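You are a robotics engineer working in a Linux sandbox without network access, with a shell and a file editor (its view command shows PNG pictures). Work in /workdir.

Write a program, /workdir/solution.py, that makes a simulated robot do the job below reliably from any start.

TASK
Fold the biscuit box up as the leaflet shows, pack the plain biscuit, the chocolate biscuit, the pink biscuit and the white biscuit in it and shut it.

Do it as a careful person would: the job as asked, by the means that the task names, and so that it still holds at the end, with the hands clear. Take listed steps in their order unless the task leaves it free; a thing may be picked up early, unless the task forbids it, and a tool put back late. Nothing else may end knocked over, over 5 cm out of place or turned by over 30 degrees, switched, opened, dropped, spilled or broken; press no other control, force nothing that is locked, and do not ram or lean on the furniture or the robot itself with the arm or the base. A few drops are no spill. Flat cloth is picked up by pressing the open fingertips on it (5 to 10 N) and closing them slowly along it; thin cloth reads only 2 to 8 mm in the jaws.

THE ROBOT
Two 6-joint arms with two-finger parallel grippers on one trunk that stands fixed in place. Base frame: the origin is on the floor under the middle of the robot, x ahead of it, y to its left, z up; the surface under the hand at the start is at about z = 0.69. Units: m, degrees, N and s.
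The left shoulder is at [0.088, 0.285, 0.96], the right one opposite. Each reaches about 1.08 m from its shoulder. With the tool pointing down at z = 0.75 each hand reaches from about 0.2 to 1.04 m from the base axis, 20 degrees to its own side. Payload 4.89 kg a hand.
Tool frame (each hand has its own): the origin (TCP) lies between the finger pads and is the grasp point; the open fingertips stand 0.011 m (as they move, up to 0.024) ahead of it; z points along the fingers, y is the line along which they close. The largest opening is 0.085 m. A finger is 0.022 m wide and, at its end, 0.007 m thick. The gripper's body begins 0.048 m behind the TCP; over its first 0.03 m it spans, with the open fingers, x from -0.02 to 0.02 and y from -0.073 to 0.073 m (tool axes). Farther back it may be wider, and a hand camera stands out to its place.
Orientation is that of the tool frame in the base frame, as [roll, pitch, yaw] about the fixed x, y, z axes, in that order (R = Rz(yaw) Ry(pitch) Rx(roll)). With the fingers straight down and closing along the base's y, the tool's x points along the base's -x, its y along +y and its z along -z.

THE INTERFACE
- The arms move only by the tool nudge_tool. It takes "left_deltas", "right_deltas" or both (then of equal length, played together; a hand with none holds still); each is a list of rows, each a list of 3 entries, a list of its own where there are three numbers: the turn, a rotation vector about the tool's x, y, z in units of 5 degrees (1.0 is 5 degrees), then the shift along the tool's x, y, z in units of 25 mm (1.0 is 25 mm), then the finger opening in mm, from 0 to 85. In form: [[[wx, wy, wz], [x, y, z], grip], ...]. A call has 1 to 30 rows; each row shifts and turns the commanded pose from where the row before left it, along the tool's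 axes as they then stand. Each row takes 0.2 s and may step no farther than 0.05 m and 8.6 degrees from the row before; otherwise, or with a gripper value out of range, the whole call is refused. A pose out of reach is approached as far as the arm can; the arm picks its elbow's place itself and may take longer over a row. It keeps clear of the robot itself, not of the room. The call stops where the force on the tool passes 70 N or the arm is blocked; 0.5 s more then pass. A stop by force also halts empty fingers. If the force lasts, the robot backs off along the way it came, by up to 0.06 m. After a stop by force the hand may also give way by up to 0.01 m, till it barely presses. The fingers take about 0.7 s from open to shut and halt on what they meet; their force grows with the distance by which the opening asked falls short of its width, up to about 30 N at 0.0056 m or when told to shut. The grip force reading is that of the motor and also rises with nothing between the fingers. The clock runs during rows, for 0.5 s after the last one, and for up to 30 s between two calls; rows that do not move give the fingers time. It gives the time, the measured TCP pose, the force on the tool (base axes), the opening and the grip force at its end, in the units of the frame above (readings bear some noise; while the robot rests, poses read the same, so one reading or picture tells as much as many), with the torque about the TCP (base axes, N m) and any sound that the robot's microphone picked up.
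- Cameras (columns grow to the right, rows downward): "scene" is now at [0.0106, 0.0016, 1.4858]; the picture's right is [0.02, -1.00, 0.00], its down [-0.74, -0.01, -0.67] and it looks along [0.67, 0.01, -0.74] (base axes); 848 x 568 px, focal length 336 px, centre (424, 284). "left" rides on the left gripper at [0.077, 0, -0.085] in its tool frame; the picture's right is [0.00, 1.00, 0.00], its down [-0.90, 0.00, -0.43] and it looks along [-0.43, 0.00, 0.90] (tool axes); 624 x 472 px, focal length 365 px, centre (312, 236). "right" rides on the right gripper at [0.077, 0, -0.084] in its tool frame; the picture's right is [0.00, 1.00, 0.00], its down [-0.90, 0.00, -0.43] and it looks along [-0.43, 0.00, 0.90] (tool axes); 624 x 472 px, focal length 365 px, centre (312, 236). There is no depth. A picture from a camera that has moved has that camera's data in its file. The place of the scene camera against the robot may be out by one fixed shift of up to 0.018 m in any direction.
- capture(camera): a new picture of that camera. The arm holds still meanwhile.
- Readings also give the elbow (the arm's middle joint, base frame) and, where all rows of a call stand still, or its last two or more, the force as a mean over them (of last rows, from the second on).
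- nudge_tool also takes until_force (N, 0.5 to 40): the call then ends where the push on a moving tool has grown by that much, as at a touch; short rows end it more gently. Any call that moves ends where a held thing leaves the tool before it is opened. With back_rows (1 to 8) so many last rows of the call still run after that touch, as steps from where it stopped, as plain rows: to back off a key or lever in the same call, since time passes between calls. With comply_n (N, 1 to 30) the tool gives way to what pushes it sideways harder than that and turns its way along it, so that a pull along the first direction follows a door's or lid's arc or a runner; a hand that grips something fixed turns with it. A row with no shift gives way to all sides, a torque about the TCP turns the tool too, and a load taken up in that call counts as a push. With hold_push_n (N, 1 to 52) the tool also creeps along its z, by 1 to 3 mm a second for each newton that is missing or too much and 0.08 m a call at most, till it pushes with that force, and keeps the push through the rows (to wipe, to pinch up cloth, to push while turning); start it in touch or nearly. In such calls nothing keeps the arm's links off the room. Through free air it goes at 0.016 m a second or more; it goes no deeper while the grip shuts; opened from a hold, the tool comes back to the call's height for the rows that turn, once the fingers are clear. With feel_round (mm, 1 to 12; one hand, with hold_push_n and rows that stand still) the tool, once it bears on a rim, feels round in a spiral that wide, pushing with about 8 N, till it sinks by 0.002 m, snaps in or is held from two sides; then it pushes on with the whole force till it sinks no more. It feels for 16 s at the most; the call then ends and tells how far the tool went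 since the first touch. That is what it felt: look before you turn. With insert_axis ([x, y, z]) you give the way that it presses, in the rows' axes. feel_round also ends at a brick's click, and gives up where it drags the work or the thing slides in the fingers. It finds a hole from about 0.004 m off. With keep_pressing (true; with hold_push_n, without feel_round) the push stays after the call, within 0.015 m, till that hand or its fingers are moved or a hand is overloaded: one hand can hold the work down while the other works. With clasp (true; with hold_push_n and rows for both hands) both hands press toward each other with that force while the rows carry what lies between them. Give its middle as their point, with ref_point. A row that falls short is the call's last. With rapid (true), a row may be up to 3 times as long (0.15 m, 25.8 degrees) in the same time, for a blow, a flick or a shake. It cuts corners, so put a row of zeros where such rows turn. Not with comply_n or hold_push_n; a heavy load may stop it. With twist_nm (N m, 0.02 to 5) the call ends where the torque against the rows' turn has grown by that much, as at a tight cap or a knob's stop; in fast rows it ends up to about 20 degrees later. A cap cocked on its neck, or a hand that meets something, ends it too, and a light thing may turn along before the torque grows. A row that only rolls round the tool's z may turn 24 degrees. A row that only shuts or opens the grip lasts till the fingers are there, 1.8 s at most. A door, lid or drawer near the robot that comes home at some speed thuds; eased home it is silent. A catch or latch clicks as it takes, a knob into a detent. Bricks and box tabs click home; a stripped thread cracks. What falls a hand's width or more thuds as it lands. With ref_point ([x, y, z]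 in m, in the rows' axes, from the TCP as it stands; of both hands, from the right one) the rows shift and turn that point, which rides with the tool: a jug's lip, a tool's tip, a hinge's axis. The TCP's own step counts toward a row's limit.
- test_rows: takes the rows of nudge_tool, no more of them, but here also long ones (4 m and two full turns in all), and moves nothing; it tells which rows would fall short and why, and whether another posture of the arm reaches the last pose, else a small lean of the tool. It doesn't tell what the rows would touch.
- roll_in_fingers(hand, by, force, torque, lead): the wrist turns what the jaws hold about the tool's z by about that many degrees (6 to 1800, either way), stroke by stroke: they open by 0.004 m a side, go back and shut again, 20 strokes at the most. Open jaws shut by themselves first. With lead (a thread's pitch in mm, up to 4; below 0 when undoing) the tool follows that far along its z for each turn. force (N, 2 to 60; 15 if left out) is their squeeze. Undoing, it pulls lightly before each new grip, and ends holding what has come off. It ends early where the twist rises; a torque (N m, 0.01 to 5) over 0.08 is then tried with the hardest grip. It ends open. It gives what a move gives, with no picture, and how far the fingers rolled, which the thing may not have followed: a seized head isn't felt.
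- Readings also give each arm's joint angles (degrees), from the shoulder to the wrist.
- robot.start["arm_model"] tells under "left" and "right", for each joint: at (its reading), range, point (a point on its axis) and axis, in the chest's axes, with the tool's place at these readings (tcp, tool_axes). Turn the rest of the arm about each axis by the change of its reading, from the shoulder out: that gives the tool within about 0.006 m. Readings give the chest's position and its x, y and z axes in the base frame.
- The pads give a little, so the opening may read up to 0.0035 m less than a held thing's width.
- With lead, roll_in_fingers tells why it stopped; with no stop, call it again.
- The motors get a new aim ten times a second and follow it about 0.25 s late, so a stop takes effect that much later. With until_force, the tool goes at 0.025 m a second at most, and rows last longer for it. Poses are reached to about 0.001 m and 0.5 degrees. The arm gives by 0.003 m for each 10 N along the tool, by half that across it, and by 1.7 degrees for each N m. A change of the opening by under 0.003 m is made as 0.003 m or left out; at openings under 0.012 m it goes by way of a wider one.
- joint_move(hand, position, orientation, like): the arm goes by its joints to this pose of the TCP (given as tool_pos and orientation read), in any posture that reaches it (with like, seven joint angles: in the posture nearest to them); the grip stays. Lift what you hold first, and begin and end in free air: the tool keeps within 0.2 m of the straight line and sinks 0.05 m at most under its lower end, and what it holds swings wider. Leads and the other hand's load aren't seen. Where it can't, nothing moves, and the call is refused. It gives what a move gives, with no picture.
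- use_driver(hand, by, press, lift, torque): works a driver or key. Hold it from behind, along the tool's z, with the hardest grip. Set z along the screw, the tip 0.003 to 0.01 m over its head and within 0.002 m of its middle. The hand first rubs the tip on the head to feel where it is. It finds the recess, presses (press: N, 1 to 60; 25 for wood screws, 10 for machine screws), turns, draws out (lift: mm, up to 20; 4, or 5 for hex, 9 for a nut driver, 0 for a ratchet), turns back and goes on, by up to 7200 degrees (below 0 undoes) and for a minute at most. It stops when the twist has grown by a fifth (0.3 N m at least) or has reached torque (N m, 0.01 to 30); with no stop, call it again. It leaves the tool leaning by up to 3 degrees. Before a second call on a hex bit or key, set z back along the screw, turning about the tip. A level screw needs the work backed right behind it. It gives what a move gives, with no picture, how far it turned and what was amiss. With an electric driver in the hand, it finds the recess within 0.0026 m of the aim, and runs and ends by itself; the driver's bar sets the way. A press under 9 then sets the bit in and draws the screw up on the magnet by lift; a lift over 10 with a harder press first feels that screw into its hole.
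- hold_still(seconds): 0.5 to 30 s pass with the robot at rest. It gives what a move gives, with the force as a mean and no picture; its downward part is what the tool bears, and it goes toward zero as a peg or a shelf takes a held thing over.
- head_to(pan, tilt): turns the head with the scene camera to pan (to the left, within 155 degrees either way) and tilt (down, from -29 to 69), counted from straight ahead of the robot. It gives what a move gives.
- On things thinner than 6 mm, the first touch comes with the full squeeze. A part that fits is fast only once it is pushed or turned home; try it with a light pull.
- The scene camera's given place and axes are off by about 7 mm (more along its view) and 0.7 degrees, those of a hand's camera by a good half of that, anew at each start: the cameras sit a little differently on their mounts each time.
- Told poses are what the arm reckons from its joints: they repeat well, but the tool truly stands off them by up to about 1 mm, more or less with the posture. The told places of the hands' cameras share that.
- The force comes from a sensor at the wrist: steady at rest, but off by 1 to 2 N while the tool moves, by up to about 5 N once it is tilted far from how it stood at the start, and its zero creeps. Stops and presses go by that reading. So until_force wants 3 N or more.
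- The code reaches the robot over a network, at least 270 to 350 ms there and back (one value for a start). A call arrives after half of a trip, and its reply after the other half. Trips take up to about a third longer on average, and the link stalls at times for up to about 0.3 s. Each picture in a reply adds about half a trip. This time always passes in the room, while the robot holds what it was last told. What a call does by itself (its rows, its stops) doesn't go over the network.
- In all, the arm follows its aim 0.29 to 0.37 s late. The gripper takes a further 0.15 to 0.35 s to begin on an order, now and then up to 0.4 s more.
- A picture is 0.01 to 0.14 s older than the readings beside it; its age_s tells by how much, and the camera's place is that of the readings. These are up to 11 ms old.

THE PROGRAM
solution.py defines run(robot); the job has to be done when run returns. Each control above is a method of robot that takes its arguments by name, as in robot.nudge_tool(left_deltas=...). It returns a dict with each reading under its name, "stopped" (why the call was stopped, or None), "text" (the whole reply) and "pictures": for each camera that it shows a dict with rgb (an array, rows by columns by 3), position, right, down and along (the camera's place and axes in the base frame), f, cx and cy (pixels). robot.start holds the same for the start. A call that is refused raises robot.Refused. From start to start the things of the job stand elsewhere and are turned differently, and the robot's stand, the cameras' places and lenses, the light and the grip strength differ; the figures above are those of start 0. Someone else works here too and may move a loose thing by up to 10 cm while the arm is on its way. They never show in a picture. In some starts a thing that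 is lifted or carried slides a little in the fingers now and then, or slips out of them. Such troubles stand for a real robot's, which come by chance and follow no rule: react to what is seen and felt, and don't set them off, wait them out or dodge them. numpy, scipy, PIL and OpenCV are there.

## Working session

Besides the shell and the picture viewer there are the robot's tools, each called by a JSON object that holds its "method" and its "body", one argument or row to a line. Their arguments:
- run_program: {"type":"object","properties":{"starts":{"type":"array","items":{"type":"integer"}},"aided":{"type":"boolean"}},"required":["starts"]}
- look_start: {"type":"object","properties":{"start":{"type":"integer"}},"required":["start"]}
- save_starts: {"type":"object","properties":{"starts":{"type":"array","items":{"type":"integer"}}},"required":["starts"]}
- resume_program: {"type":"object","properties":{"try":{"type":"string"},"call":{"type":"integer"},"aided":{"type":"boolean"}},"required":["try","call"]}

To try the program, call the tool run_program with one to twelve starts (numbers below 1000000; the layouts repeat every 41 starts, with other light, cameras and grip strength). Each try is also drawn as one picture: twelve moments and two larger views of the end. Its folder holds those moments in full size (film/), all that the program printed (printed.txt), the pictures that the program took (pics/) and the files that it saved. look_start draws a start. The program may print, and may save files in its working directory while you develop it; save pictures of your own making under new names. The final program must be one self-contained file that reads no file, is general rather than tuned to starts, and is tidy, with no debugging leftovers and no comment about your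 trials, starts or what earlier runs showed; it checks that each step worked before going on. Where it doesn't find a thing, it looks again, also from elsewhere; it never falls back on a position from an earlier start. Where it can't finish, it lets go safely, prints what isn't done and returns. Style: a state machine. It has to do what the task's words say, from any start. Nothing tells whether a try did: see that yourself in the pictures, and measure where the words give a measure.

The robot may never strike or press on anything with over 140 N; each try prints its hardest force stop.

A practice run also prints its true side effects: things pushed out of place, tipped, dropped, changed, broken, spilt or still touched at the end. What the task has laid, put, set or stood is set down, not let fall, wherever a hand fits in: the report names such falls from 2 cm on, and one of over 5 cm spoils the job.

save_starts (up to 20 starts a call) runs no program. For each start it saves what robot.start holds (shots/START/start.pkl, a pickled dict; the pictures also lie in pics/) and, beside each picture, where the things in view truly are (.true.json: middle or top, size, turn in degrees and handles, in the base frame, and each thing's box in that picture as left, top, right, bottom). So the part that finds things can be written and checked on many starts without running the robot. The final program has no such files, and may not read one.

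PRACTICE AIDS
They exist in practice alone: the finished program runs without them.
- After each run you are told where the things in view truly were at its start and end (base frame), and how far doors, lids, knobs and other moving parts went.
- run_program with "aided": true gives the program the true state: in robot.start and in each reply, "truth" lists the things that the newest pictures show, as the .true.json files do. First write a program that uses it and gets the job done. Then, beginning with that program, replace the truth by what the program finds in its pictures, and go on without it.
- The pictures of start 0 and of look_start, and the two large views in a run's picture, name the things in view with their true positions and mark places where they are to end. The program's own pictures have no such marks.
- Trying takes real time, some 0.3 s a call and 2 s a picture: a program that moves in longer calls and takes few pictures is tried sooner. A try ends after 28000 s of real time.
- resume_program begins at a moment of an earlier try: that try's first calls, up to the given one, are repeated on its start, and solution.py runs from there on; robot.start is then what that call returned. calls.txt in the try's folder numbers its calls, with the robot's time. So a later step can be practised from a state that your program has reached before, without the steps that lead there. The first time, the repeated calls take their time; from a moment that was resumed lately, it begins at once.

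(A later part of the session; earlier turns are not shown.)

View /workdir/w/a.png

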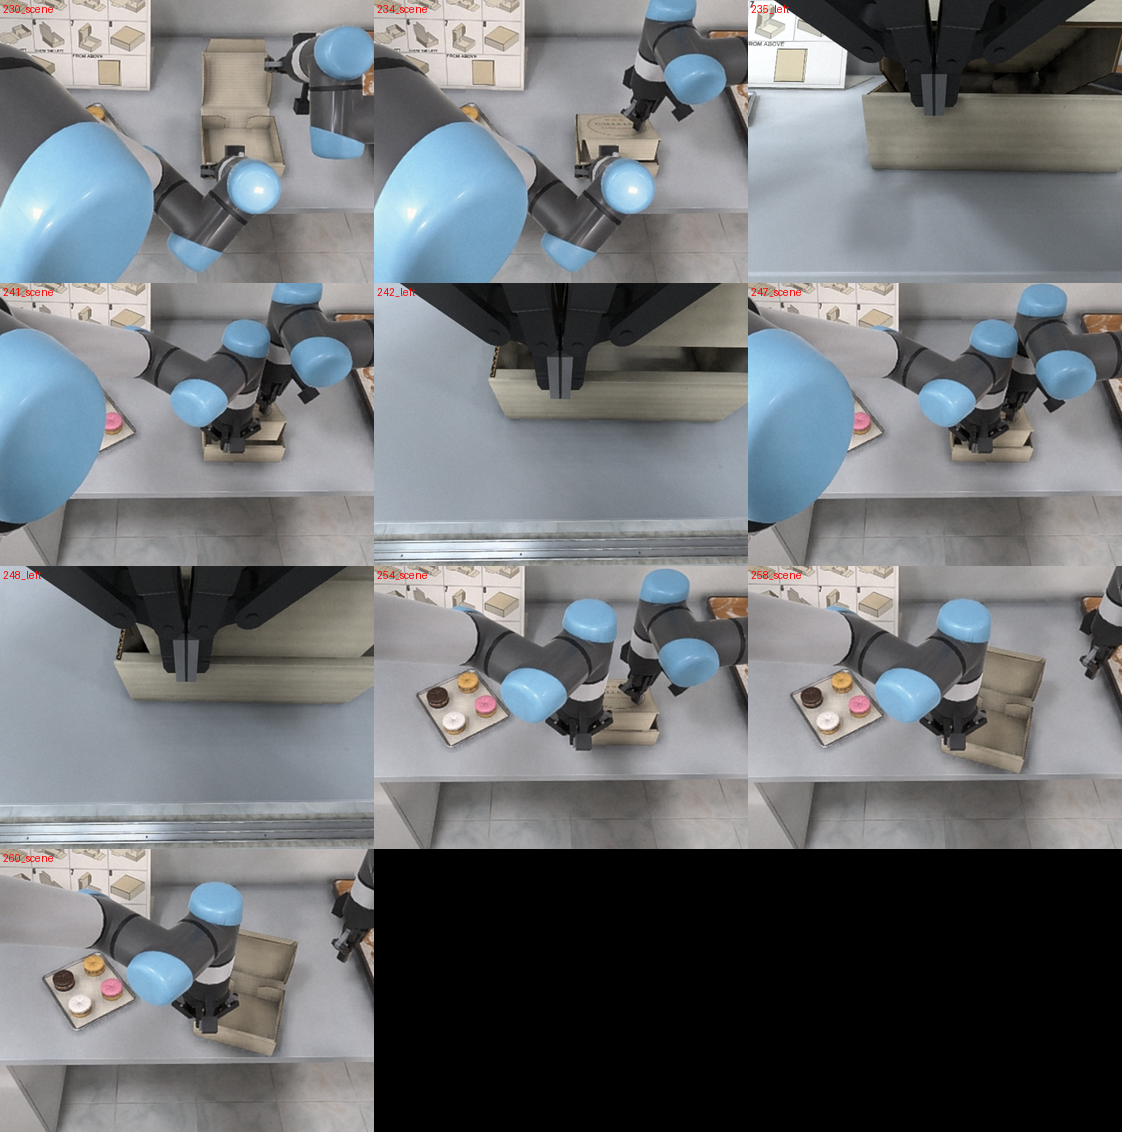

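```bash
cd /workdir; ls; cat lib0.py; cat steps.py; cat solution.py; cat v.sh; cat tools.py
```

```text
__pycache__
lib0.py
pics
runs
shots
solution.py
start0
steps.py
tools.py
v.sh
w
import numpy as np, json, re
from scipy.spatial.transform import Rotation as Rot
from PIL import Image
np.set_printoptions(suppress=True,linewidth=200)
DOWN=np.diag([-1.,1.,-1.])
HANDS=('left','right')
_log=open('log.txt','w')
def log(*a): print(*a,file=_log,flush=True)
def rot(axis,deg):
    a=np.array({'x':[1,0,0],'y':[0,1,0],'z':[0,0,1]}[axis] if isinstance(axis,str) else axis,float)
    return Rot.from_rotvec(a/np.linalg.norm(a)*np.radians(deg)).as_matrix()
def ori(yaw,lean=0,roll=0):
    "yaw: heading of tool -x; lean>0: tip ahead of wrist along the heading; roll>0: tip to the left of the wrist"
    return rot('z',yaw)@rot('y',-lean)@rot('x',roll)@DOWN
SHORT={'right side':'RS','left side':'LS','right front ear':'RF','left front ear':'LF','right back ear':'RB','left back ear':'LB','front wall':'FW','wall top':'WT','inner wall':'IW','back wall':'BW','lid':'LID','lid flap':'FL','right lid wing':'RW','left lid wing':'LW'}
def ahead(w): return (24-57*(0.995-np.sqrt(1-(-0.1+w/114)**2)))/1000
class Bot:
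    """Works in the box frame, mm; positions are of the shut fingertips' end (24 mm ahead of TCP)."""
    def __init__(s,robot):
        s.r=robot; s.last=robot.start; s.n=0; s.holder=None; s.mute=()
        s.grip={h:float(np.clip(round(s.last[h+'_width']*1000),0,85)) for h in HANDS}
        s.cmd={}; s.sync(); s.truth={}; s.upd(s.last); s.o=np.array([0,0,.69]); s.Rb=np.eye(3)
    def upd(s,r):
        s.truth={t['name']:t for t in r.get('truth',[])} or s.truth
    def frame(s):
        t=s.truth['biscuit box']; s.o=np.array(t['centre']); s.o[2]=0.69; s.Rb=rot('z',t['yaw']+90)
    def meas(s,h):
        return np.array(s.last[h+'_tool_pos'],float),Rot.from_euler('xyz',s.last[h+'_orientation'],degrees=True).as_matrix()
    def sync(s,*hs):
        for h in hs or HANDS: s.cmd[h]=s.meas(h)
    def tobox(s,p,R,w): return s.Rb.T@(p+R[:,2]*ahead(w)-s.o)*1000,s.Rb.T@R
    def tip(s,h): return s.tobox(*s.cmd[h],s.grip[h])
    def tipm(s,h): return s.tobox(*s.meas(h),s.grip[h])
    def F(s,h): return s.Rb.T@np.array(s.last[h+'_wrist_force'])
    def angles(s): return ' '.join(f"{SHORT[n[12:]]}={t['now']:.0f}" for n,t in s.truth.items() if 'now' in t and abs(t['now'])>0.5 and SHORT[n[12:]] not in s.mute)
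    def boxpose(s):
        t=s.truth.get('biscuit box')
        if not t: return ''
        d=s.Rb.T@(np.array(t['centre'])-s.o)*1000
        return f"box({d[0]:.0f},{d[1]:.0f},{d[2]:.0f},y{t['yaw']+90-np.degrees(np.arctan2(s.Rb[1,0],s.Rb[0,0])):.0f},t{t['tilt']})"
    def show(s,tag,hs=HANDS):
        f=lambda v,k:'('+','.join(f'{x:.{k}f}' for x in v)+')'
        snd=[l for l in s.last['text'].split('\n') if not l.startswith(('left','right','chest','head','t:','stopped'))]
        log(f'#{s.n}',tag,*[f"{h[0].upper()}{f(s.tipm(h)[0],1)} F{f(s.F(h),1)} w{s.last[h+'_width']*1000:.0f}" for h in hs if h!=s.holder or tag=='press'],s.angles(),s.boxpose(),(s.last['stopped'] or '')[:90],*snd)
    def path(s,tag='',step=40,turn=7,left=None,right=None,**kw):
        """waypoints: (tip, R or None, grip or None)"""
        W={h:w for h,w in(('left',left),('right',right)) if w}
        cur={h:s.tip(h)+(s.grip[h],) for h in W}; seq={h:[] for h in W}
        for i in range(max(len(w) for w in W.values())):
            tg={}; n=1
            for h,w in W.items():
                x=(tuple(w[i])+(None,None))[:3] if i<len(w) else (None,None,None)
                tg[h]=tuple(c if v is None else v for v,c in zip(x,cur[h])); tg[h]=(np.array(tg[h][0],float),)+tg[h][1:]
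                ang=np.degrees(Rot.from_matrix(cur[h][1].T@tg[h][1]).magnitude())
                n=max(n,int(np.ceil(np.linalg.norm(tg[h][0]-cur[h][0])/step-1e-6)),int(np.ceil(ang/turn-1e-6)))
            for h in W:
                p0,R0,g0=cur[h]; p1,R1,g=tg[h]; rv=Rot.from_matrix(R0.T@R1).as_rotvec()
                for k in range(1,n+1):
                    R=s.Rb@R0@Rot.from_rotvec(rv*k/n).as_matrix()
                    seq[h].append((s.o+s.Rb@(p0+(p1-p0)*k/n)/1000-R[:,2]*ahead(g0+(g-g0)*k/n),R,g0+(g-g0)*k/n))
                cur[h]=tg[h]
        N=len(next(iter(seq.values())))
        for h in HANDS:
            if h not in W and h!=s.holder: s.sync(h)
        if s.holder in W: s.holder=None
        i=0
        while i<N:
            args={}
            for h in W:
                p,R=s.cmd[h]; rows=[]
                for p1,R1,g in seq[h][i:i+30]:
                    rv=Rot.from_matrix(R.T@R1).as_rotvec(); a=np.degrees(np.linalg.norm(rv))
                    if a>8.5: rv*=8.5/a; R1=R@Rot.from_rotvec(rv).as_matrix()
                    d=p1-p; d*=min(1,0.0495/max(np.linalg.norm(d),1e-9)); p1=p+d
                    rows.append([list(np.degrees(rv)/5),list(R.T@d/0.025),float(g)]); p,R=p1,R1
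                args[h+'_deltas']=rows; s.cmd[h]=(p,R); s.grip[h]=g
            s.last=s.r.nudge_tool(**args,**kw); s.n+=1; s.upd(s.last)
            st=s.last['stopped']
            if 'out of reach' in s.last['text']: log(s.last['text']); raise SystemExit('reach')
            if st or 'hold_push_n' in kw or 'comply_n' in kw: s.sync(*W)
            if st and 'held thing' in st:
                log('  resume:',st); m=re.search(r'row (\d+)',st); i+=max(1,int(m.group(1))-1) if m else 30; i=min(i,N-1); s.nres=getattr(s,'nres',0)+1
                if s.nres<50: continue
            if st: break
            i+=30
        for h in W:
            e=np.linalg.norm(s.meas(h)[0]-s.cmd[h][0])*1000
            if e>12: log('  OFF',h,round(e,1))
        if tag is not None: s.show(tag)
        return s.last['stopped']
    def go(s,h,p,R=None,g=None,tag='',**kw): return s.path(tag,**{h:[(p,R,g)]},**kw)
    def by(s,h,d,R=None,g=None,**kw): return s.go(h,s.tip(h)[0]+np.array(d,float),R,g,**kw)
    def wait(s,t,tag=None):
        s.last=s.r.hold_still(seconds=t); s.n+=1; s.upd(s.last)
        if tag: s.show(tag)
    def dwell(s,h,t,tag='dwell'):
        s.path(tag,**{h:[(s.tip(h)[0],)]*int(t/0.2)})
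    def snap(s,*cams):
        for c in cams:
            r=s.r.capture(camera=c); s.n+=1; s.upd(r)
        return r['pictures'][c]
    def press(s,h,n,rows=6,tag='press',**kw):
        ax=s.cmd[h][1].T@[0,0,-1.]
        s.last=s.r.nudge_tool(**{h+'_deltas':[[[0,0,0],[0,0,0],s.grip[h]]]*rows},hold_push_n=n,keep_pressing=True,insert_axis=list(ax),**kw); s.n+=1; s.upd(s.last)
        s.holder=h; s.sync(h); p,R=s.cmd[h]; s.cmd[h]=(p+R@ax*n*0.0004,R); s.show(tag)
def unit(deg): return np.array([np.cos(np.radians(deg)),np.sin(np.radians(deg))])
from lib0 import *
HAND={1:'left',-1:'right'}
def V(*a): return np.array(a,float)
def hold(b,s,u=0,v=10,lean=20,force=35):
    h=HAND[s]; R=ori(-90*s,lean); p=b.tip(h)[0]
    b.path(None,**{h:[((p[0],p[1],max(p[2],90)),),((u,s*v,90),R,0),((u,s*v,10),)]})
    b.press(h,force)
def release(b,s,v=150):
    h=HAND[s]; p=b.tip(h)[0]
    b.path(None,**{h:[((p[0],p[1],90),),((0,s*v,100),)]})
def grab_edge(b,h,edge,out,R,force=15,reach=11,z=None):
    "edge: xy of the point of the card's edge; out: outward heading. Leaves the tip pressing on it."
    o=np.r_[unit(out),0]; E=np.r_[edge,0]; p=b.tip(h)[0]; st=E+o*(reach+8)
    if z is None:
        b.path(None,**{h:[(st+[0,0,max(p[2],20)],R),(st+[0,0,5],)]})
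        b.by(h,(0,0,-10),until_force=3,step=2,tag=None); z=b.tip(h)[0][2]
    else: b.path(None,**{h:[(st+[0,0,p[2]],R),(st+[0,0,z+4],),(st+[0,0,z+1],),(st+[0,0,z],)]})
    f0=b.F(h)@o
    b.by(h,-o*11+[0,0,-.3],step=3,tag='edge')
    for k in range(6):
        f=b.F(h)@o-f0
        if f>force-2: break
        b.by(h,-o*min(5,(force-f)/2.6),step=2,tag='edge')
    return z
def side(b,s,peak=141):
    h=HAND[s]; R=ori(-90*s); L=51.2
    b.go(h,(0,s*157,90),R,0,tag=None)
    z=grab_edge(b,h,(0,s*137.7),90*s,R)
    p=b.tip(h)[0]
    b.path('lift1',step=9,**{h:[(p+V(0,-s*L*(1-unit(t)[0]),L*unit(t)[1]),) for t in np.arange(4,29,4)]})
    grab_edge(b,h,(0,s*137),90*s,R,force=10,z=z+0.5)
    p=b.tip(h)[0]; pts=[]
    for t in np.arange(15,90,5):
        c,n=unit(t); pts.append((V(0,s*(86.5+L*c+1.5*n+11-4*np.clip((60-t)/30,0,1)),1.5+L*n-10),))
    for t in list(np.arange(90,peak,5))+[peak]:
        c,n=unit(t); pts.append((V(0,s*(86.5+43*c+1.5*n+11),1.5+43*n-1.5*c),))
    b.path('fold',step=9,**{h:pts})
    b.dwell(h,10)
    b.path('back',step=9,**{h:pts[:-12:-2]+[((0,s*125,40),),((0,s*125,70),)]})
def ear(b,s,e,peak=147,z=30):
    h=HAND[s]; R=ori(0); w=40; v0=89.5
    P=lambda a,c,z:V(e*(73.2+a),s*(v0-c),z)   # c of the gripper's middle
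    def at(phi,r=36):
        c,n=unit(phi); a=r*c+1.5*n; k=r*n-1.5*c
        return a+11,(k-7 if phi<=90 else k)-w/2
    b.path(None,**{h:[(P(40,-50,75),R,w),(P(40,-50,z),)]})
    pts=[(P(*at(t),z),) for t in np.arange(0,91,10)]
    b.path('ear90',step=8,**{h:pts})
    c,n=unit(peak); a=36*c+1.5*n+11; k=36*n-1.5*c; w1=k+2
    b.path('ear',step=8,**{h:[(P(5,w/2-4,z),),(P(a,w/2-4,z),),(P(a,k-w1/2,z),None,w1)]})
    b.dwell(h,10); b.snap(h)
    b.path('back',step=8,**{h:[(P(a,w/2-4,z),None,w),(P(25,w/2-4,z),),(P(25,w/2-4,75),)]})
def pry(b,e,top=40,force=12,r=42,v=-87.5,parts=4):
    "raise front (e=-1) or back wall (e=1) by friction on its right edge"
    h='right'; R=ori(90); u=e*(76.5+r)
    b.go(h,(u,v-35,70),R,0,tag=None)
    grab_edge(b,h,(u,v),-90,R,force=force)
    p=b.tip(h)[0]
    for ts in np.array_split(np.arange(5,top+1,5),parts):
        b.path('pry',step=9,**{h:[(p+V(-e*r*(1-unit(t)[0]),0,r*unit(t)[1]),) for t in ts]})
    b.dwell(h,2)
    b.by(h,(0,-25,0),tag='off')

def hold_side(b,u=10,force=20):
    h='left'; R=ori(0,-25); p=b.tip(h)[0]; ax=R[:,2]; P=V(u,86.5,16)
    b.path(None,**{h:[((p[0],p[1],100),),(P+[0,3,0]-ax*90,R,35),(P+[0,3,0],),(P,None,16),(P,None,0),(P,),(P,),(P,)]})
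    b.press(h,force)
def front_a(b,top=225,v=0):
    h='right'; R=ori(90); L=105.5
    def on(H,r,t):
        c,n=unit(t); return V(H[0],v,H[1])+r*V(-c,0,n)+V(-n,0,-c)*(1.5+7*abs(n))
    def under(t):
        c,n=unit(t); return V(-76.5-L*c-9,v,1.5+L*n-15)
    b.path(None,**{h:[((-170,-125,60),),((-215,v,60),R,0),(under(14)-V(15,0,0),)]})
    b.path('front90',step=12,**{h:[(under(t),) for t in np.arange(14,91,5)]})
    pts=[(on((-76.5+6.7*min(1,(t-90)/90),52.5),38,t),) for t in np.arange(95,top+1,5)]
    b.path('front135',step=12,**{h:pts[:9]})
    b.path('front180',step=12,**{h:pts[9:18]})
    b.path('front225',step=12,**{h:pts[18:]}); b.dwell(h,5); b.snap('scene')
    b.path('back',step=15,**{h:pts[:8:-3]+[((-120,0,110),)]})
def front_b(b,v=0):
    h='right'
    def inner(t,ri):
        c,n=unit(t); return V(-69.8-ri*c-1.5*n,v,52.5+ri*n-1.5*c)
    def pose(I,roll,w=None):
        y=V(unit(roll)[0],0,unit(roll)[1])
        if w is None: w=(I[0]+78)/y[0]
        return (I-y*w/2,ori(90,0,-roll),w)
    H=V(-76.5,v,1.5)
    y=V(unit(50)[0],0,unit(50)[1])
    pts=[pose(H+rot('y',f-90)@V(-1.5,0,24)+75*y,50,75) for f in np.arange(50,91,5)]
    p,R,w=pts[0]
    b.path('b0',**{h:[(p+V(-50,0,45),R,w),(p+V(-30,0,15),)]})
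    b.path('b1',step=8,**{h:pts}); b.snap(h)
    b.path('b180',step=5,turn=5,**{h:[pose(inner(180,34),45)]})
    for ts in ((190,200,210),(220,230,240,245,250)):
        b.path(f'b{ts[-1]}',step=5,turn=5,**{h:[pose(inner(t,np.interp(t,(200,250),(34,44))),np.interp(t,(180,245),(45,0))) for t in ts]})
    b.dwell(h,1); b.snap(h)
    b.path('shut',step=2,**{h:[(V(-68,v,8),None,14),(V(-72,v,8),None,0)]}); b.dwell(h,2); b.snap(h)
def front_c(b,v=0):
    h='right'
    def on(t,extra=0):
        c,n=unit(t); ro=np.interp(t,(210,255),(0,25)); y=V(unit(ro)[0],0,-unit(ro)[1])
        r=np.interp(t,(215,250),(32,40))
        return (V(-69.8,v,52.5)+r*V(-c,0,n)+V(-n,0,-c)*1.5+7*y-V(extra,0,0),ori(90,0,ro))
    b.path('c',step=5,turn=3,**{h:[on(t) for t in (230,235,240,245,250)]})
    b.go(h,b.tip(h)[0],ori(90,0,25))
    for k in range(9): b.by(h,(-2.5,0,1.2),step=2,tag='x')
    b.snap(h); b.snap('scene')
    b.by(h,(35,0,0),tag='off'); b.snap(h)

def seat(b):
    h='right'
    b.by(h,(0,0,0),None,30,tag='open'); b.by(h,(0,0,60),tag=None); b.go(h,(-72,0,66),ori(0),0); b.go(h,(-72,0,58),tag=None)
    for k in range(5): b.by(h,(0,0,-3),step=1.5,tag='seat')
    b.by(h,(0,0,30))

def fold(b,h,H,out,L,peak,R,dwell=10):
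    "H: xy on the hinge, out: outward heading"
    o=np.r_[unit(out),0]; H=np.r_[H,0]; Z=V(0,0,1); p=b.tip(h)[0]
    b.path(None,**{h:[((p[0],p[1],max(p[2],90)),),(H+o*(L+19)+Z*90,R,0)]})
    z=grab_edge(b,h,(H+o*L)[:2],out,R)
    p=b.tip(h)[0]
    b.path('lift1',step=9,**{h:[(p-o*L*(1-unit(t)[0])+Z*L*unit(t)[1],) for t in np.arange(4,29,4)]})
    grab_edge(b,h,(H+o*(L-.7))[:2],out,R,force=10,z=z+0.5)
    pts=[]; r=L-8
    for t in np.arange(15,90,5):
        c,n=unit(t); pts.append((H+o*(L*c+1.5*n+11-4*np.clip((60-t)/30,0,1))+Z*max(1,1.5+L*n-10),))
    for t in list(np.arange(90,peak,5))+[peak]:
        c,n=unit(t); pts.append((H+o*(r*c+1.5*n+11)+Z*(1.5+r*n-1.5*c),))
    b.path('fold',step=9,**{h:pts})
    b.dwell(h,dwell)
    b.path('back',step=9,**{h:pts[:-14:-2]+[(H+o*30+Z*35,),(H+o*30+Z*70,)]})
def pinch_front(b,h='right',v=0,z=22):
    s=1 if h=='left' else -1; p=b.tip(h)[0]
    b.path('pinch',**{h:[((p[0],p[1],100),),((-73,v,100),ori(-90*s),35),((-73,v,z),),(None,None,14),(None,None,0),(None,),(None,),(None,)]})
def let_go(b,h,g=35):
    p=b.tip(h)[0]; R=b.tip(h)[1]
    b.path(None,**{h:[(p,None,g),(p,),(p,),(p,),(p-R[:,2]*90,)]})

def raise_lid(b,top=90):
    h='right'; H=V(76.5,0,1.5); P=V(225,-81,18); R=ori(0,-10); p=b.tip(h)[0]
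    b.path('wing',**{h:[((p[0],p[1],100),),(P-R[:,2]*80,R,30),(P,),(None,None,14),(None,None,0),(None,),(None,),(None,)]})
    for ts in np.array_split(np.arange(5,top+1,5),3):
        b.path('raise',step=20,**{h:[(H+rot('y',-t)@(P-H),rot('y',-t)@R) for t in ts]})
    b.dwell(h,3)
    b.path('lower',step=20,**{h:[(H+rot('y',-t)@(P-H),rot('y',-t)@R) for t in np.arange(top,54,-5)]})
    let_go(b,h,30)
def stand(b,v=40,lam=40):
    b.path(None,left=[((-130,v+30,110),ori(0,lam),0),((-76,v,62),)]); b.press('left',15)
def shut(b,vl=45,v=-40):
    h='right'; R=ori(40); hw=12.9
    pts=[]
    for t in np.arange(34,91,4):
        c,n=unit(t); pts.append((V(76.5+194*c+1.5*n+hw,v,1.5+194*n-14),))
    p=b.tip(h)[0]
    b.path('behind',**{h:[((p[0],-170,p[2]),),((270,-170,200),R,0),((270,v,200),),(pts[0][0]+V(20,0,0),)]})
    b.path('up',step=15,**{h:pts})
    on=lambda t:(V(76.5+115*unit(t)[0]+1.5*unit(t)[1]+hw,v,52.6+115*unit(t)[1]-1.5*unit(t)[0]),)
    b.path('shut155',step=10,**{h:[on(t) for t in np.arange(95,156,4)]}); b.snap('scene','left')
    p=b.tip('left')[0]
    for lam in (25,15,7,0): b.path('lean',turn=3,left=[(p,ori(0,lam))])
    b.press('left',15); b.snap('scene','left')
    for t in (159,163,167,171): b.path(f'shut{t}',step=4,**{h:[on(t)]})
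    b.snap('scene','left')
    b.by('left',(-10,0,12),step=3,tag='horn off'); b.by('left',(-60,60,50))
    for t in (175,180): b.path(f'shut{t}',step=4,**{h:[on(t)]})
    b.by(h,(0,0,-1.5),tag='press')
    b.snap('scene')
    b.by(h,(0,0,12),step=3); b.by(h,(0,0,60),step=10)
import sys; sys.path.insert(0,'/workdir')
from steps import *
def run(robot):
    b=Bot(robot); b.frame(); b.mute='LF RF FW WT IW LS RS'.split()
    let_go(b,'left'); b.go('left',(0,200,120),ori(0),0)
    pinch_front(b); b.by('right',(-70,-50,1),step=15); let_go(b,'right'); b.go('right',(0,-220,120),ori(0),0)
    b.snap('scene'); b.frame()
    hold(b,-1,u=200,v=25,lean=25); b.snap('scene'); b.frame()
    fold(b,'left',(210,82),90,40,158,ori(-90))
    b.go('left',(150,170,100)); p=b.tip('right')[0]; b.path(None,right=[((p[0],p[1],90),),((150,-200,100),)])
    hold(b,1,u=200,v=25,lean=25); b.snap('scene'); b.frame()
    fold(b,'right',(210,-82),-90,40,158,ori(90))
    hold(b,1,u=160,v=30,lean=25); b.snap('scene'); b.frame()
    fold(b,'right',(270.3,0),0,41.7,105,ori(0),dwell=1)
    b.by('right',(-60,-150,40))
    p=b.tip('left')[0]; b.path(None,left=[((p[0],p[1],100),),((0,100,110),)])
    stand(b,45); b.snap('scene'); b.frame()
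    raise_lid(b); b.snap('scene'); b.frame(); shut(b)
    b.go('right',(0,-200,150)); b.snap('scene'); b.wait(10,'end'); b.snap('scene')
#!/bin/bash
# v.sh [scale] [cols] [first] : log of the last run and a montage of its pictures
cd /workdir; R=$(ls -td runs/* | head -1); cat $R/log.txt | cut -c1-260
python3 -c "
from tools import *
r='$R'; fs=sorted(glob.glob(r+'/pics/*.png'))[${3:-3}:]
def op(f):
    im=Image.open(f).convert('RGB')
    return im.crop((250,140,650,443)).resize((624,472),Image.LANCZOS) if 'scene' in f else im.rotate(180)
if fs: mont([op(f) for f in fs],'w/a.png',${1:-0.7},${2:-3},[os.path.basename(f)[:-4] for f in fs])"
import numpy as np, json, cv2, glob, os
from PIL import Image, ImageDraw
def load(path):
    d=json.load(open(path+'.json'))
    for k in('position','right','down','along'): d[k]=np.array(d[k])
    d['rgb']=np.array(Image.open(path+'.png').convert('RGB')); return d
def proj(c,P):
    d=np.asarray(P)-c['position']; z=d@c['along']
    return np.stack([c['cx']+c['f']*(d@c['right'])/z,c['cy']+c['f']*(d@c['down'])/z],-1)
def ortho(c,o,yaw,ur,vr,z,res):
    u=np.arange(ur[1],ur[0],-res); v=np.arange(vr[1],vr[0],-res)
    U,V=np.meshgrid(u,v,indexing='ij'); a=np.radians(yaw)
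    P=np.stack([o[0]+U*np.cos(a)-V*np.sin(a),o[1]+U*np.sin(a)+V*np.cos(a),np.full_like(U,z)],-1)
    q=(proj(c,P)-0.5).astype(np.float32)
    return cv2.remap(c['rgb'],q[...,0],q[...,1],cv2.INTER_CUBIC)
def mont(ims,out,sc=1.0,cols=3,labels=None):
    ims=[Image.fromarray(i) if isinstance(i,np.ndarray) else i for i in ims]
    w,h=int(max(i.width for i in ims)*sc),int(max(i.height for i in ims)*sc)
    cols=min(cols,len(ims))
    M=Image.new('RGB',(cols*w,((len(ims)+cols-1)//cols)*h))
    for i,im in enumerate(ims):
        im=im.resize((int(im.width*sc),int(im.height*sc)),Image.LANCZOS)
        if labels: ImageDraw.Draw(im).text((3,3),labels[i],fill=(255,0,0))
        M.paste(im,((i%cols)*w,(i//cols)*h))
    M.save(out)
def lastrun(): return sorted(glob.glob('/workdir/runs/*'),key=os.path.getmtime)[-1]
```

```bash
cd /workdir; ls runs tries 2>/dev/null | tail -40
```

```text
runs:
003_start0
004_start3
005_start3
006_start3
007_start3
008_start3
009_start3
010_start3
011_start3
012_start3
012_start4
012_start8
013_start3
014_start3
015_start3
016_start3
017_start3
018_start3
019_start3
020_start3
021_start3
022_start3
023_start3
024_start3
025_start3
026_start3
027_start3
028_start3
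029_start3
```

```bash
cd /workdir; cat runs/029_start3/log.txt | cut -c1-220; tail -30 runs/029_start3/calls.txt; ls runs/029_start3 runs/029_start3/pics
```

```text
#2  L(-2.3,200.7,112.1) F(0.3,-0.1,0.4) w0 R(0.7,-169.4,100.5) F(0.1,0.4,0.0) w0 RB=88 LB=90 box(0,-4,2,y0,t0) 
#3 pinch L(-2.0,200.4,112.3) F(0.5,0.2,0.3) w0 R(-73.6,0.1,22.3) F(1.4,-0.3,1.5) w10 LB=90 RB=88 box(0,-3,2,y0,t0) 
#4  L(-2.0,200.4,112.3) F(0.6,0.5,-0.1) w0 R(-143.8,-50.2,23.6) F(0.6,0.6,-0.8) w10 LB=90 RB=88 box(-70,-53,3,y0,t0) 
#6  L(-1.9,200.4,112.3) F(0.4,-0.2,-0.1) w0 R(-0.9,-220.1,120.3) F(0.7,0.4,-0.2) w0 RB=88 LB=90 box(-71,-53,2,y0,t0) 
#9 press L(68.5,253.9,112.9) F(0.3,0.2,0.2) w0 R(199.2,-24.1,7.1) F(-12.6,0.1,35.4) w0 RB=88 LB=90 box(0,0,2,y0,t0) 
#14 edge L(211.0,134.9,0.0) F(-0.7,11.3,2.3) w0 RB=88 LB=90 box(1,0,2,y0,t0) 
#15 edge L(211.4,134.7,0.0) F(-0.1,13.8,2.2) w0 RB=88 LB=90 box(1,0,2,y0,t0) 
#16 lift1 L(211.5,130.2,18.6) F(2.3,14.2,1.0) w0 LW=25 RB=88 LB=90 box(1,-1,2,y0,t0) 
#18 edge L(210.0,133.8,0.2) F(-0.2,11.1,2.5) w0 LW=7 RB=88 LB=90 box(1,-1,2,y0,t0) 
#19 fold L(209.5,63.6,17.0) F(1.4,0.2,4.4) w0 LW=152 RB=88 LB=90 box(2,-1,2,y0,t0) 
#21 dwell L(209.4,63.5,16.5) F(1.6,0.1,3.7) w0 LW=153 RB=88 LB=90 box(2,-1,2,y0,t0) 
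#22 back L(210.2,112.1,70.2) F(-0.0,0.2,0.3) w0 LW=92 RB=88 LB=90 box(2,-1,2,y0,t0) 
#23  L(149.5,169.9,99.8) F(0.6,-0.1,0.2) w0 LW=92 RB=88 LB=90 box(2,-1,2,y0,t0) 
#26 press L(200.4,25.0,6.8) F(-10.6,4.3,34.8) w0 R(149.1,-200.3,98.7) F(0.2,0.2,-1.0) w0 LW=92 LB=90 RB=88 box(2,-1,2,y0,t0) 
#31 edge R(210.9,-137.1,0.3) F(1.1,-13.3,2.0) w0 LW=92 LB=90 RB=88 box(0,0,2,y0,t0) 
#32 lift1 R(211.0,-132.7,19.1) F(1.6,-14.2,1.1) w0 LW=92 RW=26 LB=90 RB=88 box(0,0,2,y0,t0) 
#34 edge R(209.9,-136.3,0.8) F(-1.0,-13.3,1.8) w0 RW=8 LW=92 LB=90 RB=88 box(1,0,2,y0,t0) 
#35 fold R(210.4,-65.2,15.9) F(1.2,-1.9,2.6) w0 RW=156 LW=92 LB=90 RB=88 box(1,0,2,y0,t0) 
#37 dwell R(209.9,-64.7,15.0) F(2.2,-1.3,2.5) w0 RW=158 LW=92 LB=90 RB=88 box(1,0,2,y0,t0) 
#38 back R(209.7,-112.2,69.8) F(0.6,0.5,-0.6) w0 LW=92 RW=94 LB=90 RB=88 box(1,0,2,y0,t0) 
#40 press L(159.7,29.8,6.8) F(-9.9,4.1,35.6) w0 R(209.6,-112.0,69.9) F(1.0,0.5,-0.4) w0 LW=92 RW=94 LB=90 RB=88 box(1,0,2,y0,t0) 
#45 edge R(324.6,-0.9,1.6) F(14.1,1.5,0.1) w0 FL=1 LW=92 LB=90 RW=94 RB=88 box(0,0,2,y0,t0) 
#46 lift1 R(319.1,-1.0,21.9) F(11.0,1.0,1.4) w0 FL=30 LW=92 LB=90 RW=94 RB=88 box(0,0,2,y0,t0) 
#48 edge R(323.7,0.2,2.9) F(13.0,1.5,1.4) w0 FL=12 LW=92 LB=90 RW=94 RB=88 box(0,0,2,y0,t0) 
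#49 fold R(275.2,-0.1,34.0) F(4.4,0.2,0.2) w0 FL=104 LW=92 LB=90 RW=94 RB=88 box(0,0,2,y0,t0) 
#50 dwell R(275.1,-0.1,34.0) F(3.9,-0.1,-0.8) w0 FL=104 LW=92 LB=90 RW=94 RB=88 box(0,0,2,y0,t0) 
#51 back R(300.0,0.1,70.0) F(0.4,0.3,-0.5) w0 LW=92 FL=57 LB=90 RW=94 RB=88 box(0,0,2,y0,t0) 
#52  R(240.4,-149.8,109.1) F(0.4,0.5,0.1) w0 LW=92 LB=90 RW=94 RB=88 FL=57 box(0,0,2,y0,t0) 
#55 press L(-76.8,43.7,51.8) F(-4.8,-0.8,13.2) w0 R(240.9,-149.7,108.2) F(0.7,0.4,-0.4) w0 RW=94 LB=90 FL=57 RB=88 box(0,0,1,y0,t0) 
#57 wing R(224.6,-82.2,18.6) F(2.6,-0.9,0.4) w3 RW=90 FL=57 RB=88 LW=92 box(1,1,1,y0,t0) 
#58 raise R(197.4,-82.0,91.3) F(5.2,-0.7,-0.4) w3 RW=90 LID=4 FL=57 RB=88 BW=26 LW=92 box(1,0,3,y0,t1) 
#59 raise R(136.5,-81.8,138.3) F(4.1,-0.3,0.7) w3 RW=90 LID=2 FL=57 RB=88 BW=59 LW=92 box(2,0,2,y0,t0) 
#60 raise R(60.8,-82.1,149.5) F(3.3,-1.0,1.9) w3 RW=90 LID=2 FL=57 RB=90 BW=89 LW=92 box(2,0,2,y0,t0) 
#61 dwell R(60.7,-82.2,149.4) F(3.4,-1.4,1.5) w3 RW=90 LID=2 FL=57 RB=90 BW=89 LW=92 box(2,0,2,y-1,t0) 
#62 lower R(147.5,-82.0,133.8) F(1.7,-1.3,2.9) w3 RW=90 FL=57 RB=88 BW=56 LW=92 box(3,0,1,y0,t0) 
#65 behind R(269.7,-39.2,96.7) F(0.7,0.0,0.2) w0 FL=57 RW=90 LW=92 LB=90 RB=88 box(0,0,1,y0,t0) 
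#66 up R(89.9,-39.8,182.2) F(1.7,-0.1,-0.4) w0 FL=57 LID=6 RW=90 LW=92 LB=90 RB=89 box(0,0,1,y0,t0) 
#67 shut155 R(-15.3,-40.4,103.2) F(1.2,-0.1,1.0) w0 FL=57 LID=64 RW=90 LW=92 RB=90 BW=90 box(0,0,1,y0,t0) 
#70 lean L(-80.3,43.7,50.6) F(-8.5,1.5,16.0) w0 R(-13.7,-40.5,104.9) F(5.0,-0.2,4.0) w0 FL=62 LID=63 RW=90 LW=92 RB=90 BW=90 LB=90 box(0,0,1,y0,t0) 
#71 lean L(-80.7,43.7,51.6) F(-8.2,1.5,17.7) w0 R(-12.6,-40.5,106.3) F(6.6,-0.2,6.3) w0 FL=72 LID=63 RW=90 LW=92 RB=90 BW=89 LB=90 box(0,0,1,y-1,t0) 
#72 lean L(-80.7,43.5,52.6) F(-9.4,1.7,20.8) w0 R(-14.3,-40.7,104.6) F(3.5,0.2,3.5) w0 FL=87 LID=63 RW=90 LW=92 RB=90 BW=90 LB=90 box(0,0,1,y-1,t0) 
#73 lean L(-80.4,43.4,53.6) F(-9.3,3.4,24.6) w0 R(-14.9,-40.6,104.2) F(2.9,-0.4,2.3) w0 FL=93 LID=63 RW=90 LW=92 RB=90 BW=90 LB=90 box(0,0,1,y-1,t0) 
#74 press L(-80.4,43.4,53.8) F(-6.4,0.3,13.9) w0 R(-15.0,-40.6,103.8) F(3.2,-0.4,2.3) w0 FL=93 LID=63 RW=90 LW=92 RB=90 BW=90 LB=90 box(0,0,1,y-1,t0) 
#77 shut159 R(-18.8,-39.8,93.9) F(1.9,0.0,2.3) w0 FL=95 LID=69 RW=90 LW=92 RB=90 BW=90 LB=90 box(0,0,1,y-1,t0) 
#78 shut163 R(-20.7,-39.6,87.9) F(3.6,-0.3,4.8) w0 FL=95 LID=73 RW=90 LW=92 RB=90 BW=90 LB=90 box(0,0,1,y-1,t0) 
#79 shut167 R(-20.8,-40.0,86.9) F(6.7,-0.6,19.5) w0 FL=95 LID=73 RW=90 LW=92 RB=90 BW=90 LB=90 box(1,0,1,y-1,t0) 
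  OFF right 14.8
#80 shut171 R(-20.0,-39.7,86.4) F(9.0,-0.8,36.0) w0 FL=93 LID=74 RW=90 LW=92 RB=90 BW=88 LB=90 box(1,0,1,y-1,t0) 
#83 horn off L(-89.6,45.0,59.4) F(0.4,-0.5,0.4) w0 R(-19.3,-39.6,86.2) F(9.8,-0.5,35.0) w0 FL=90 LID=76 LW=92 RB=90 BW=88 LB=90 box(0,0,1,y-1,t0) 
#84  L(-148.8,103.0,110.0) F(0.1,-0.1,0.3) w0 R(-19.2,-39.6,86.1) F(10.6,-0.9,34.9) w0 LID=76 FL=90 RB=89 BW=87 LW=92 LB=90 box(0,0,1,y-1,t0) 
#85 shut175 L(-148.7,102.9,109.9) F(-0.2,-0.2,0.2) w0 R(-18.0,-40.0,86.2) F(0.1,-2.3,9.8) w0 LID=77 FL=88 RB=89 BW=86 LW=91 LB=89 box(0,0,2,y-1,t0) stopped in row 6 (right hand): the force on the tool passed its limit at
#86 shut180 L(-148.7,103.0,109.9) F(-0.4,0.1,0.4) w0 R(-17.8,-39.9,86.3) F(-1.3,-0.9,8.7) w0 LID=77 FL=88 RB=89 BW=86 LW=91 LB=89 box(0,0,2,y-1,t0) stopped in row 9 (right hand): the force on the tool passed its limit at
#87 press L(-148.6,102.9,109.9) F(0.2,-0.1,0.5) w0 R(-17.7,-39.9,86.4) F(-0.3,-0.5,8.2) w0 LID=77 FL=87 RB=89 BW=86 LW=91 LB=89 box(0,0,2,y-1,t0)  stops so far: 2, the hardest at 78 N
#89  L(-148.5,102.8,109.8) F(0.4,0.0,0.4) w0 R(-17.6,-40.7,94.8) F(1.1,0.4,-0.2) w0 LID=73 FL=57 RB=89 LW=91 BW=86 box(-2,-1,2,y-2,t0)  stops so far: 2, the hardest at 78 N
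#90  L(-148.5,102.8,109.8) F(0.2,0.2,0.3) w0 R(-17.3,-40.5,155.2) F(0.5,0.4,-0.5) w0 FL=57 LID=55 LW=91 RB=88 BW=66 box(-50,6,2,y-17,t0)  stops so far: 2, the hardest at 78 N
#91  L(-148.4,102.6,109.8) F(0.1,-0.5,0.2) w0 R(0.2,-200.6,147.4) F(0.6,0.5,0.0) w0 FL=57 LID=45 RB=88 LW=91 box(-50,5,2,y-18,t0)  stops so far: 2, the hardest at 78 N
#93 end L(-148.5,102.7,109.8) F(-0.1,-0.0,0.4) w0 R(0.2,-200.5,147.5) F(0.8,0.5,0.2) w0 RW=90 FL=57 LID=45 RB=88 box(-50,5,2,y-18,t0)  stops so far: 2, the hardest at 78 N
183 520.9 s nudge_tool
184 525.2 s nudge_tool
185 529.7 s nudge_tool
186 530.0 s capture
187 530.7 s capture
188 533.1 s nudge_tool
189 535.0 s nudge_tool
190 536.7 s nudge_tool
191 538.3 s nudge_tool
192 540.6 s nudge_tool
193 540.9 s capture
194 541.5 s capture
195 543.4 s nudge_tool
196 545.1 s nudge_tool
197 546.7 s nudge_tool
198 548.4 s nudge_tool
199 548.7 s capture
200 549.3 s capture
201 551.8 s nudge_tool
202 554.4 s nudge_tool
203 556.6 s nudge_tool
204 559.5 s nudge_tool
205 560.8 s nudge_tool
206 561.2 s capture
207 563.3 s nudge_tool
208 565.5 s nudge_tool
209 567.6 s nudge_tool
210 568.0 s capture
211 579.0 s hold_still
212 579.4 s capture
runs/029_start3:
calls.txt
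film
film.png
log.txt
pics
printed.txt
solution.py

runs/029_start3/pics:
169_scene.json
169_scene.png
172_scene.json
172_scene.png
191_scene.json
191_scene.png
206_scene.json
206_scene.png
222_scene.json
222_scene.png
230_scene.json
230_scene.png
234_scene.json
234_scene.png
235_left.json
235_left.png
241_scene.json
241_scene.png
242_left.json
242_left.png
247_scene.json
247_scene.png
248_left.json
248_left.png
254_scene.json
254_scene.png
258_scene.json
258_scene.png
260_scene.json
260_scene.png
```

View /workdir/start0/pics/000_scene.png

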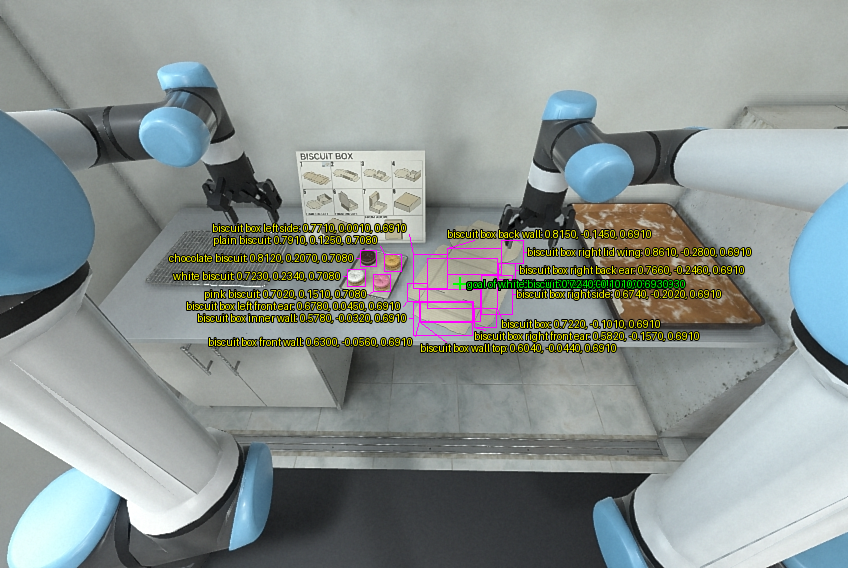

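```bash
cd /workdir; ls -t w | head -60; ls runs/003_start0/pics; cat runs/029_start3/printed.txt | head -30
```

```text
a.png
o.png
leaf1.png
blank.png
leaf.png
m_scene20.png
m_scene0.png
000_left.json
000_left.png
000_right.json
000_right.png
000_scene.json
000_scene.png
002_left.json
002_left.png
004_left.json
004_left.png
007_left.json
007_left.png
009_left.json
009_left.png
011_left.json
011_left.png
015_right.json
015_right.png
017_right.json
017_right.png
020_right.json
020_right.png
022_right.json
022_right.png
```

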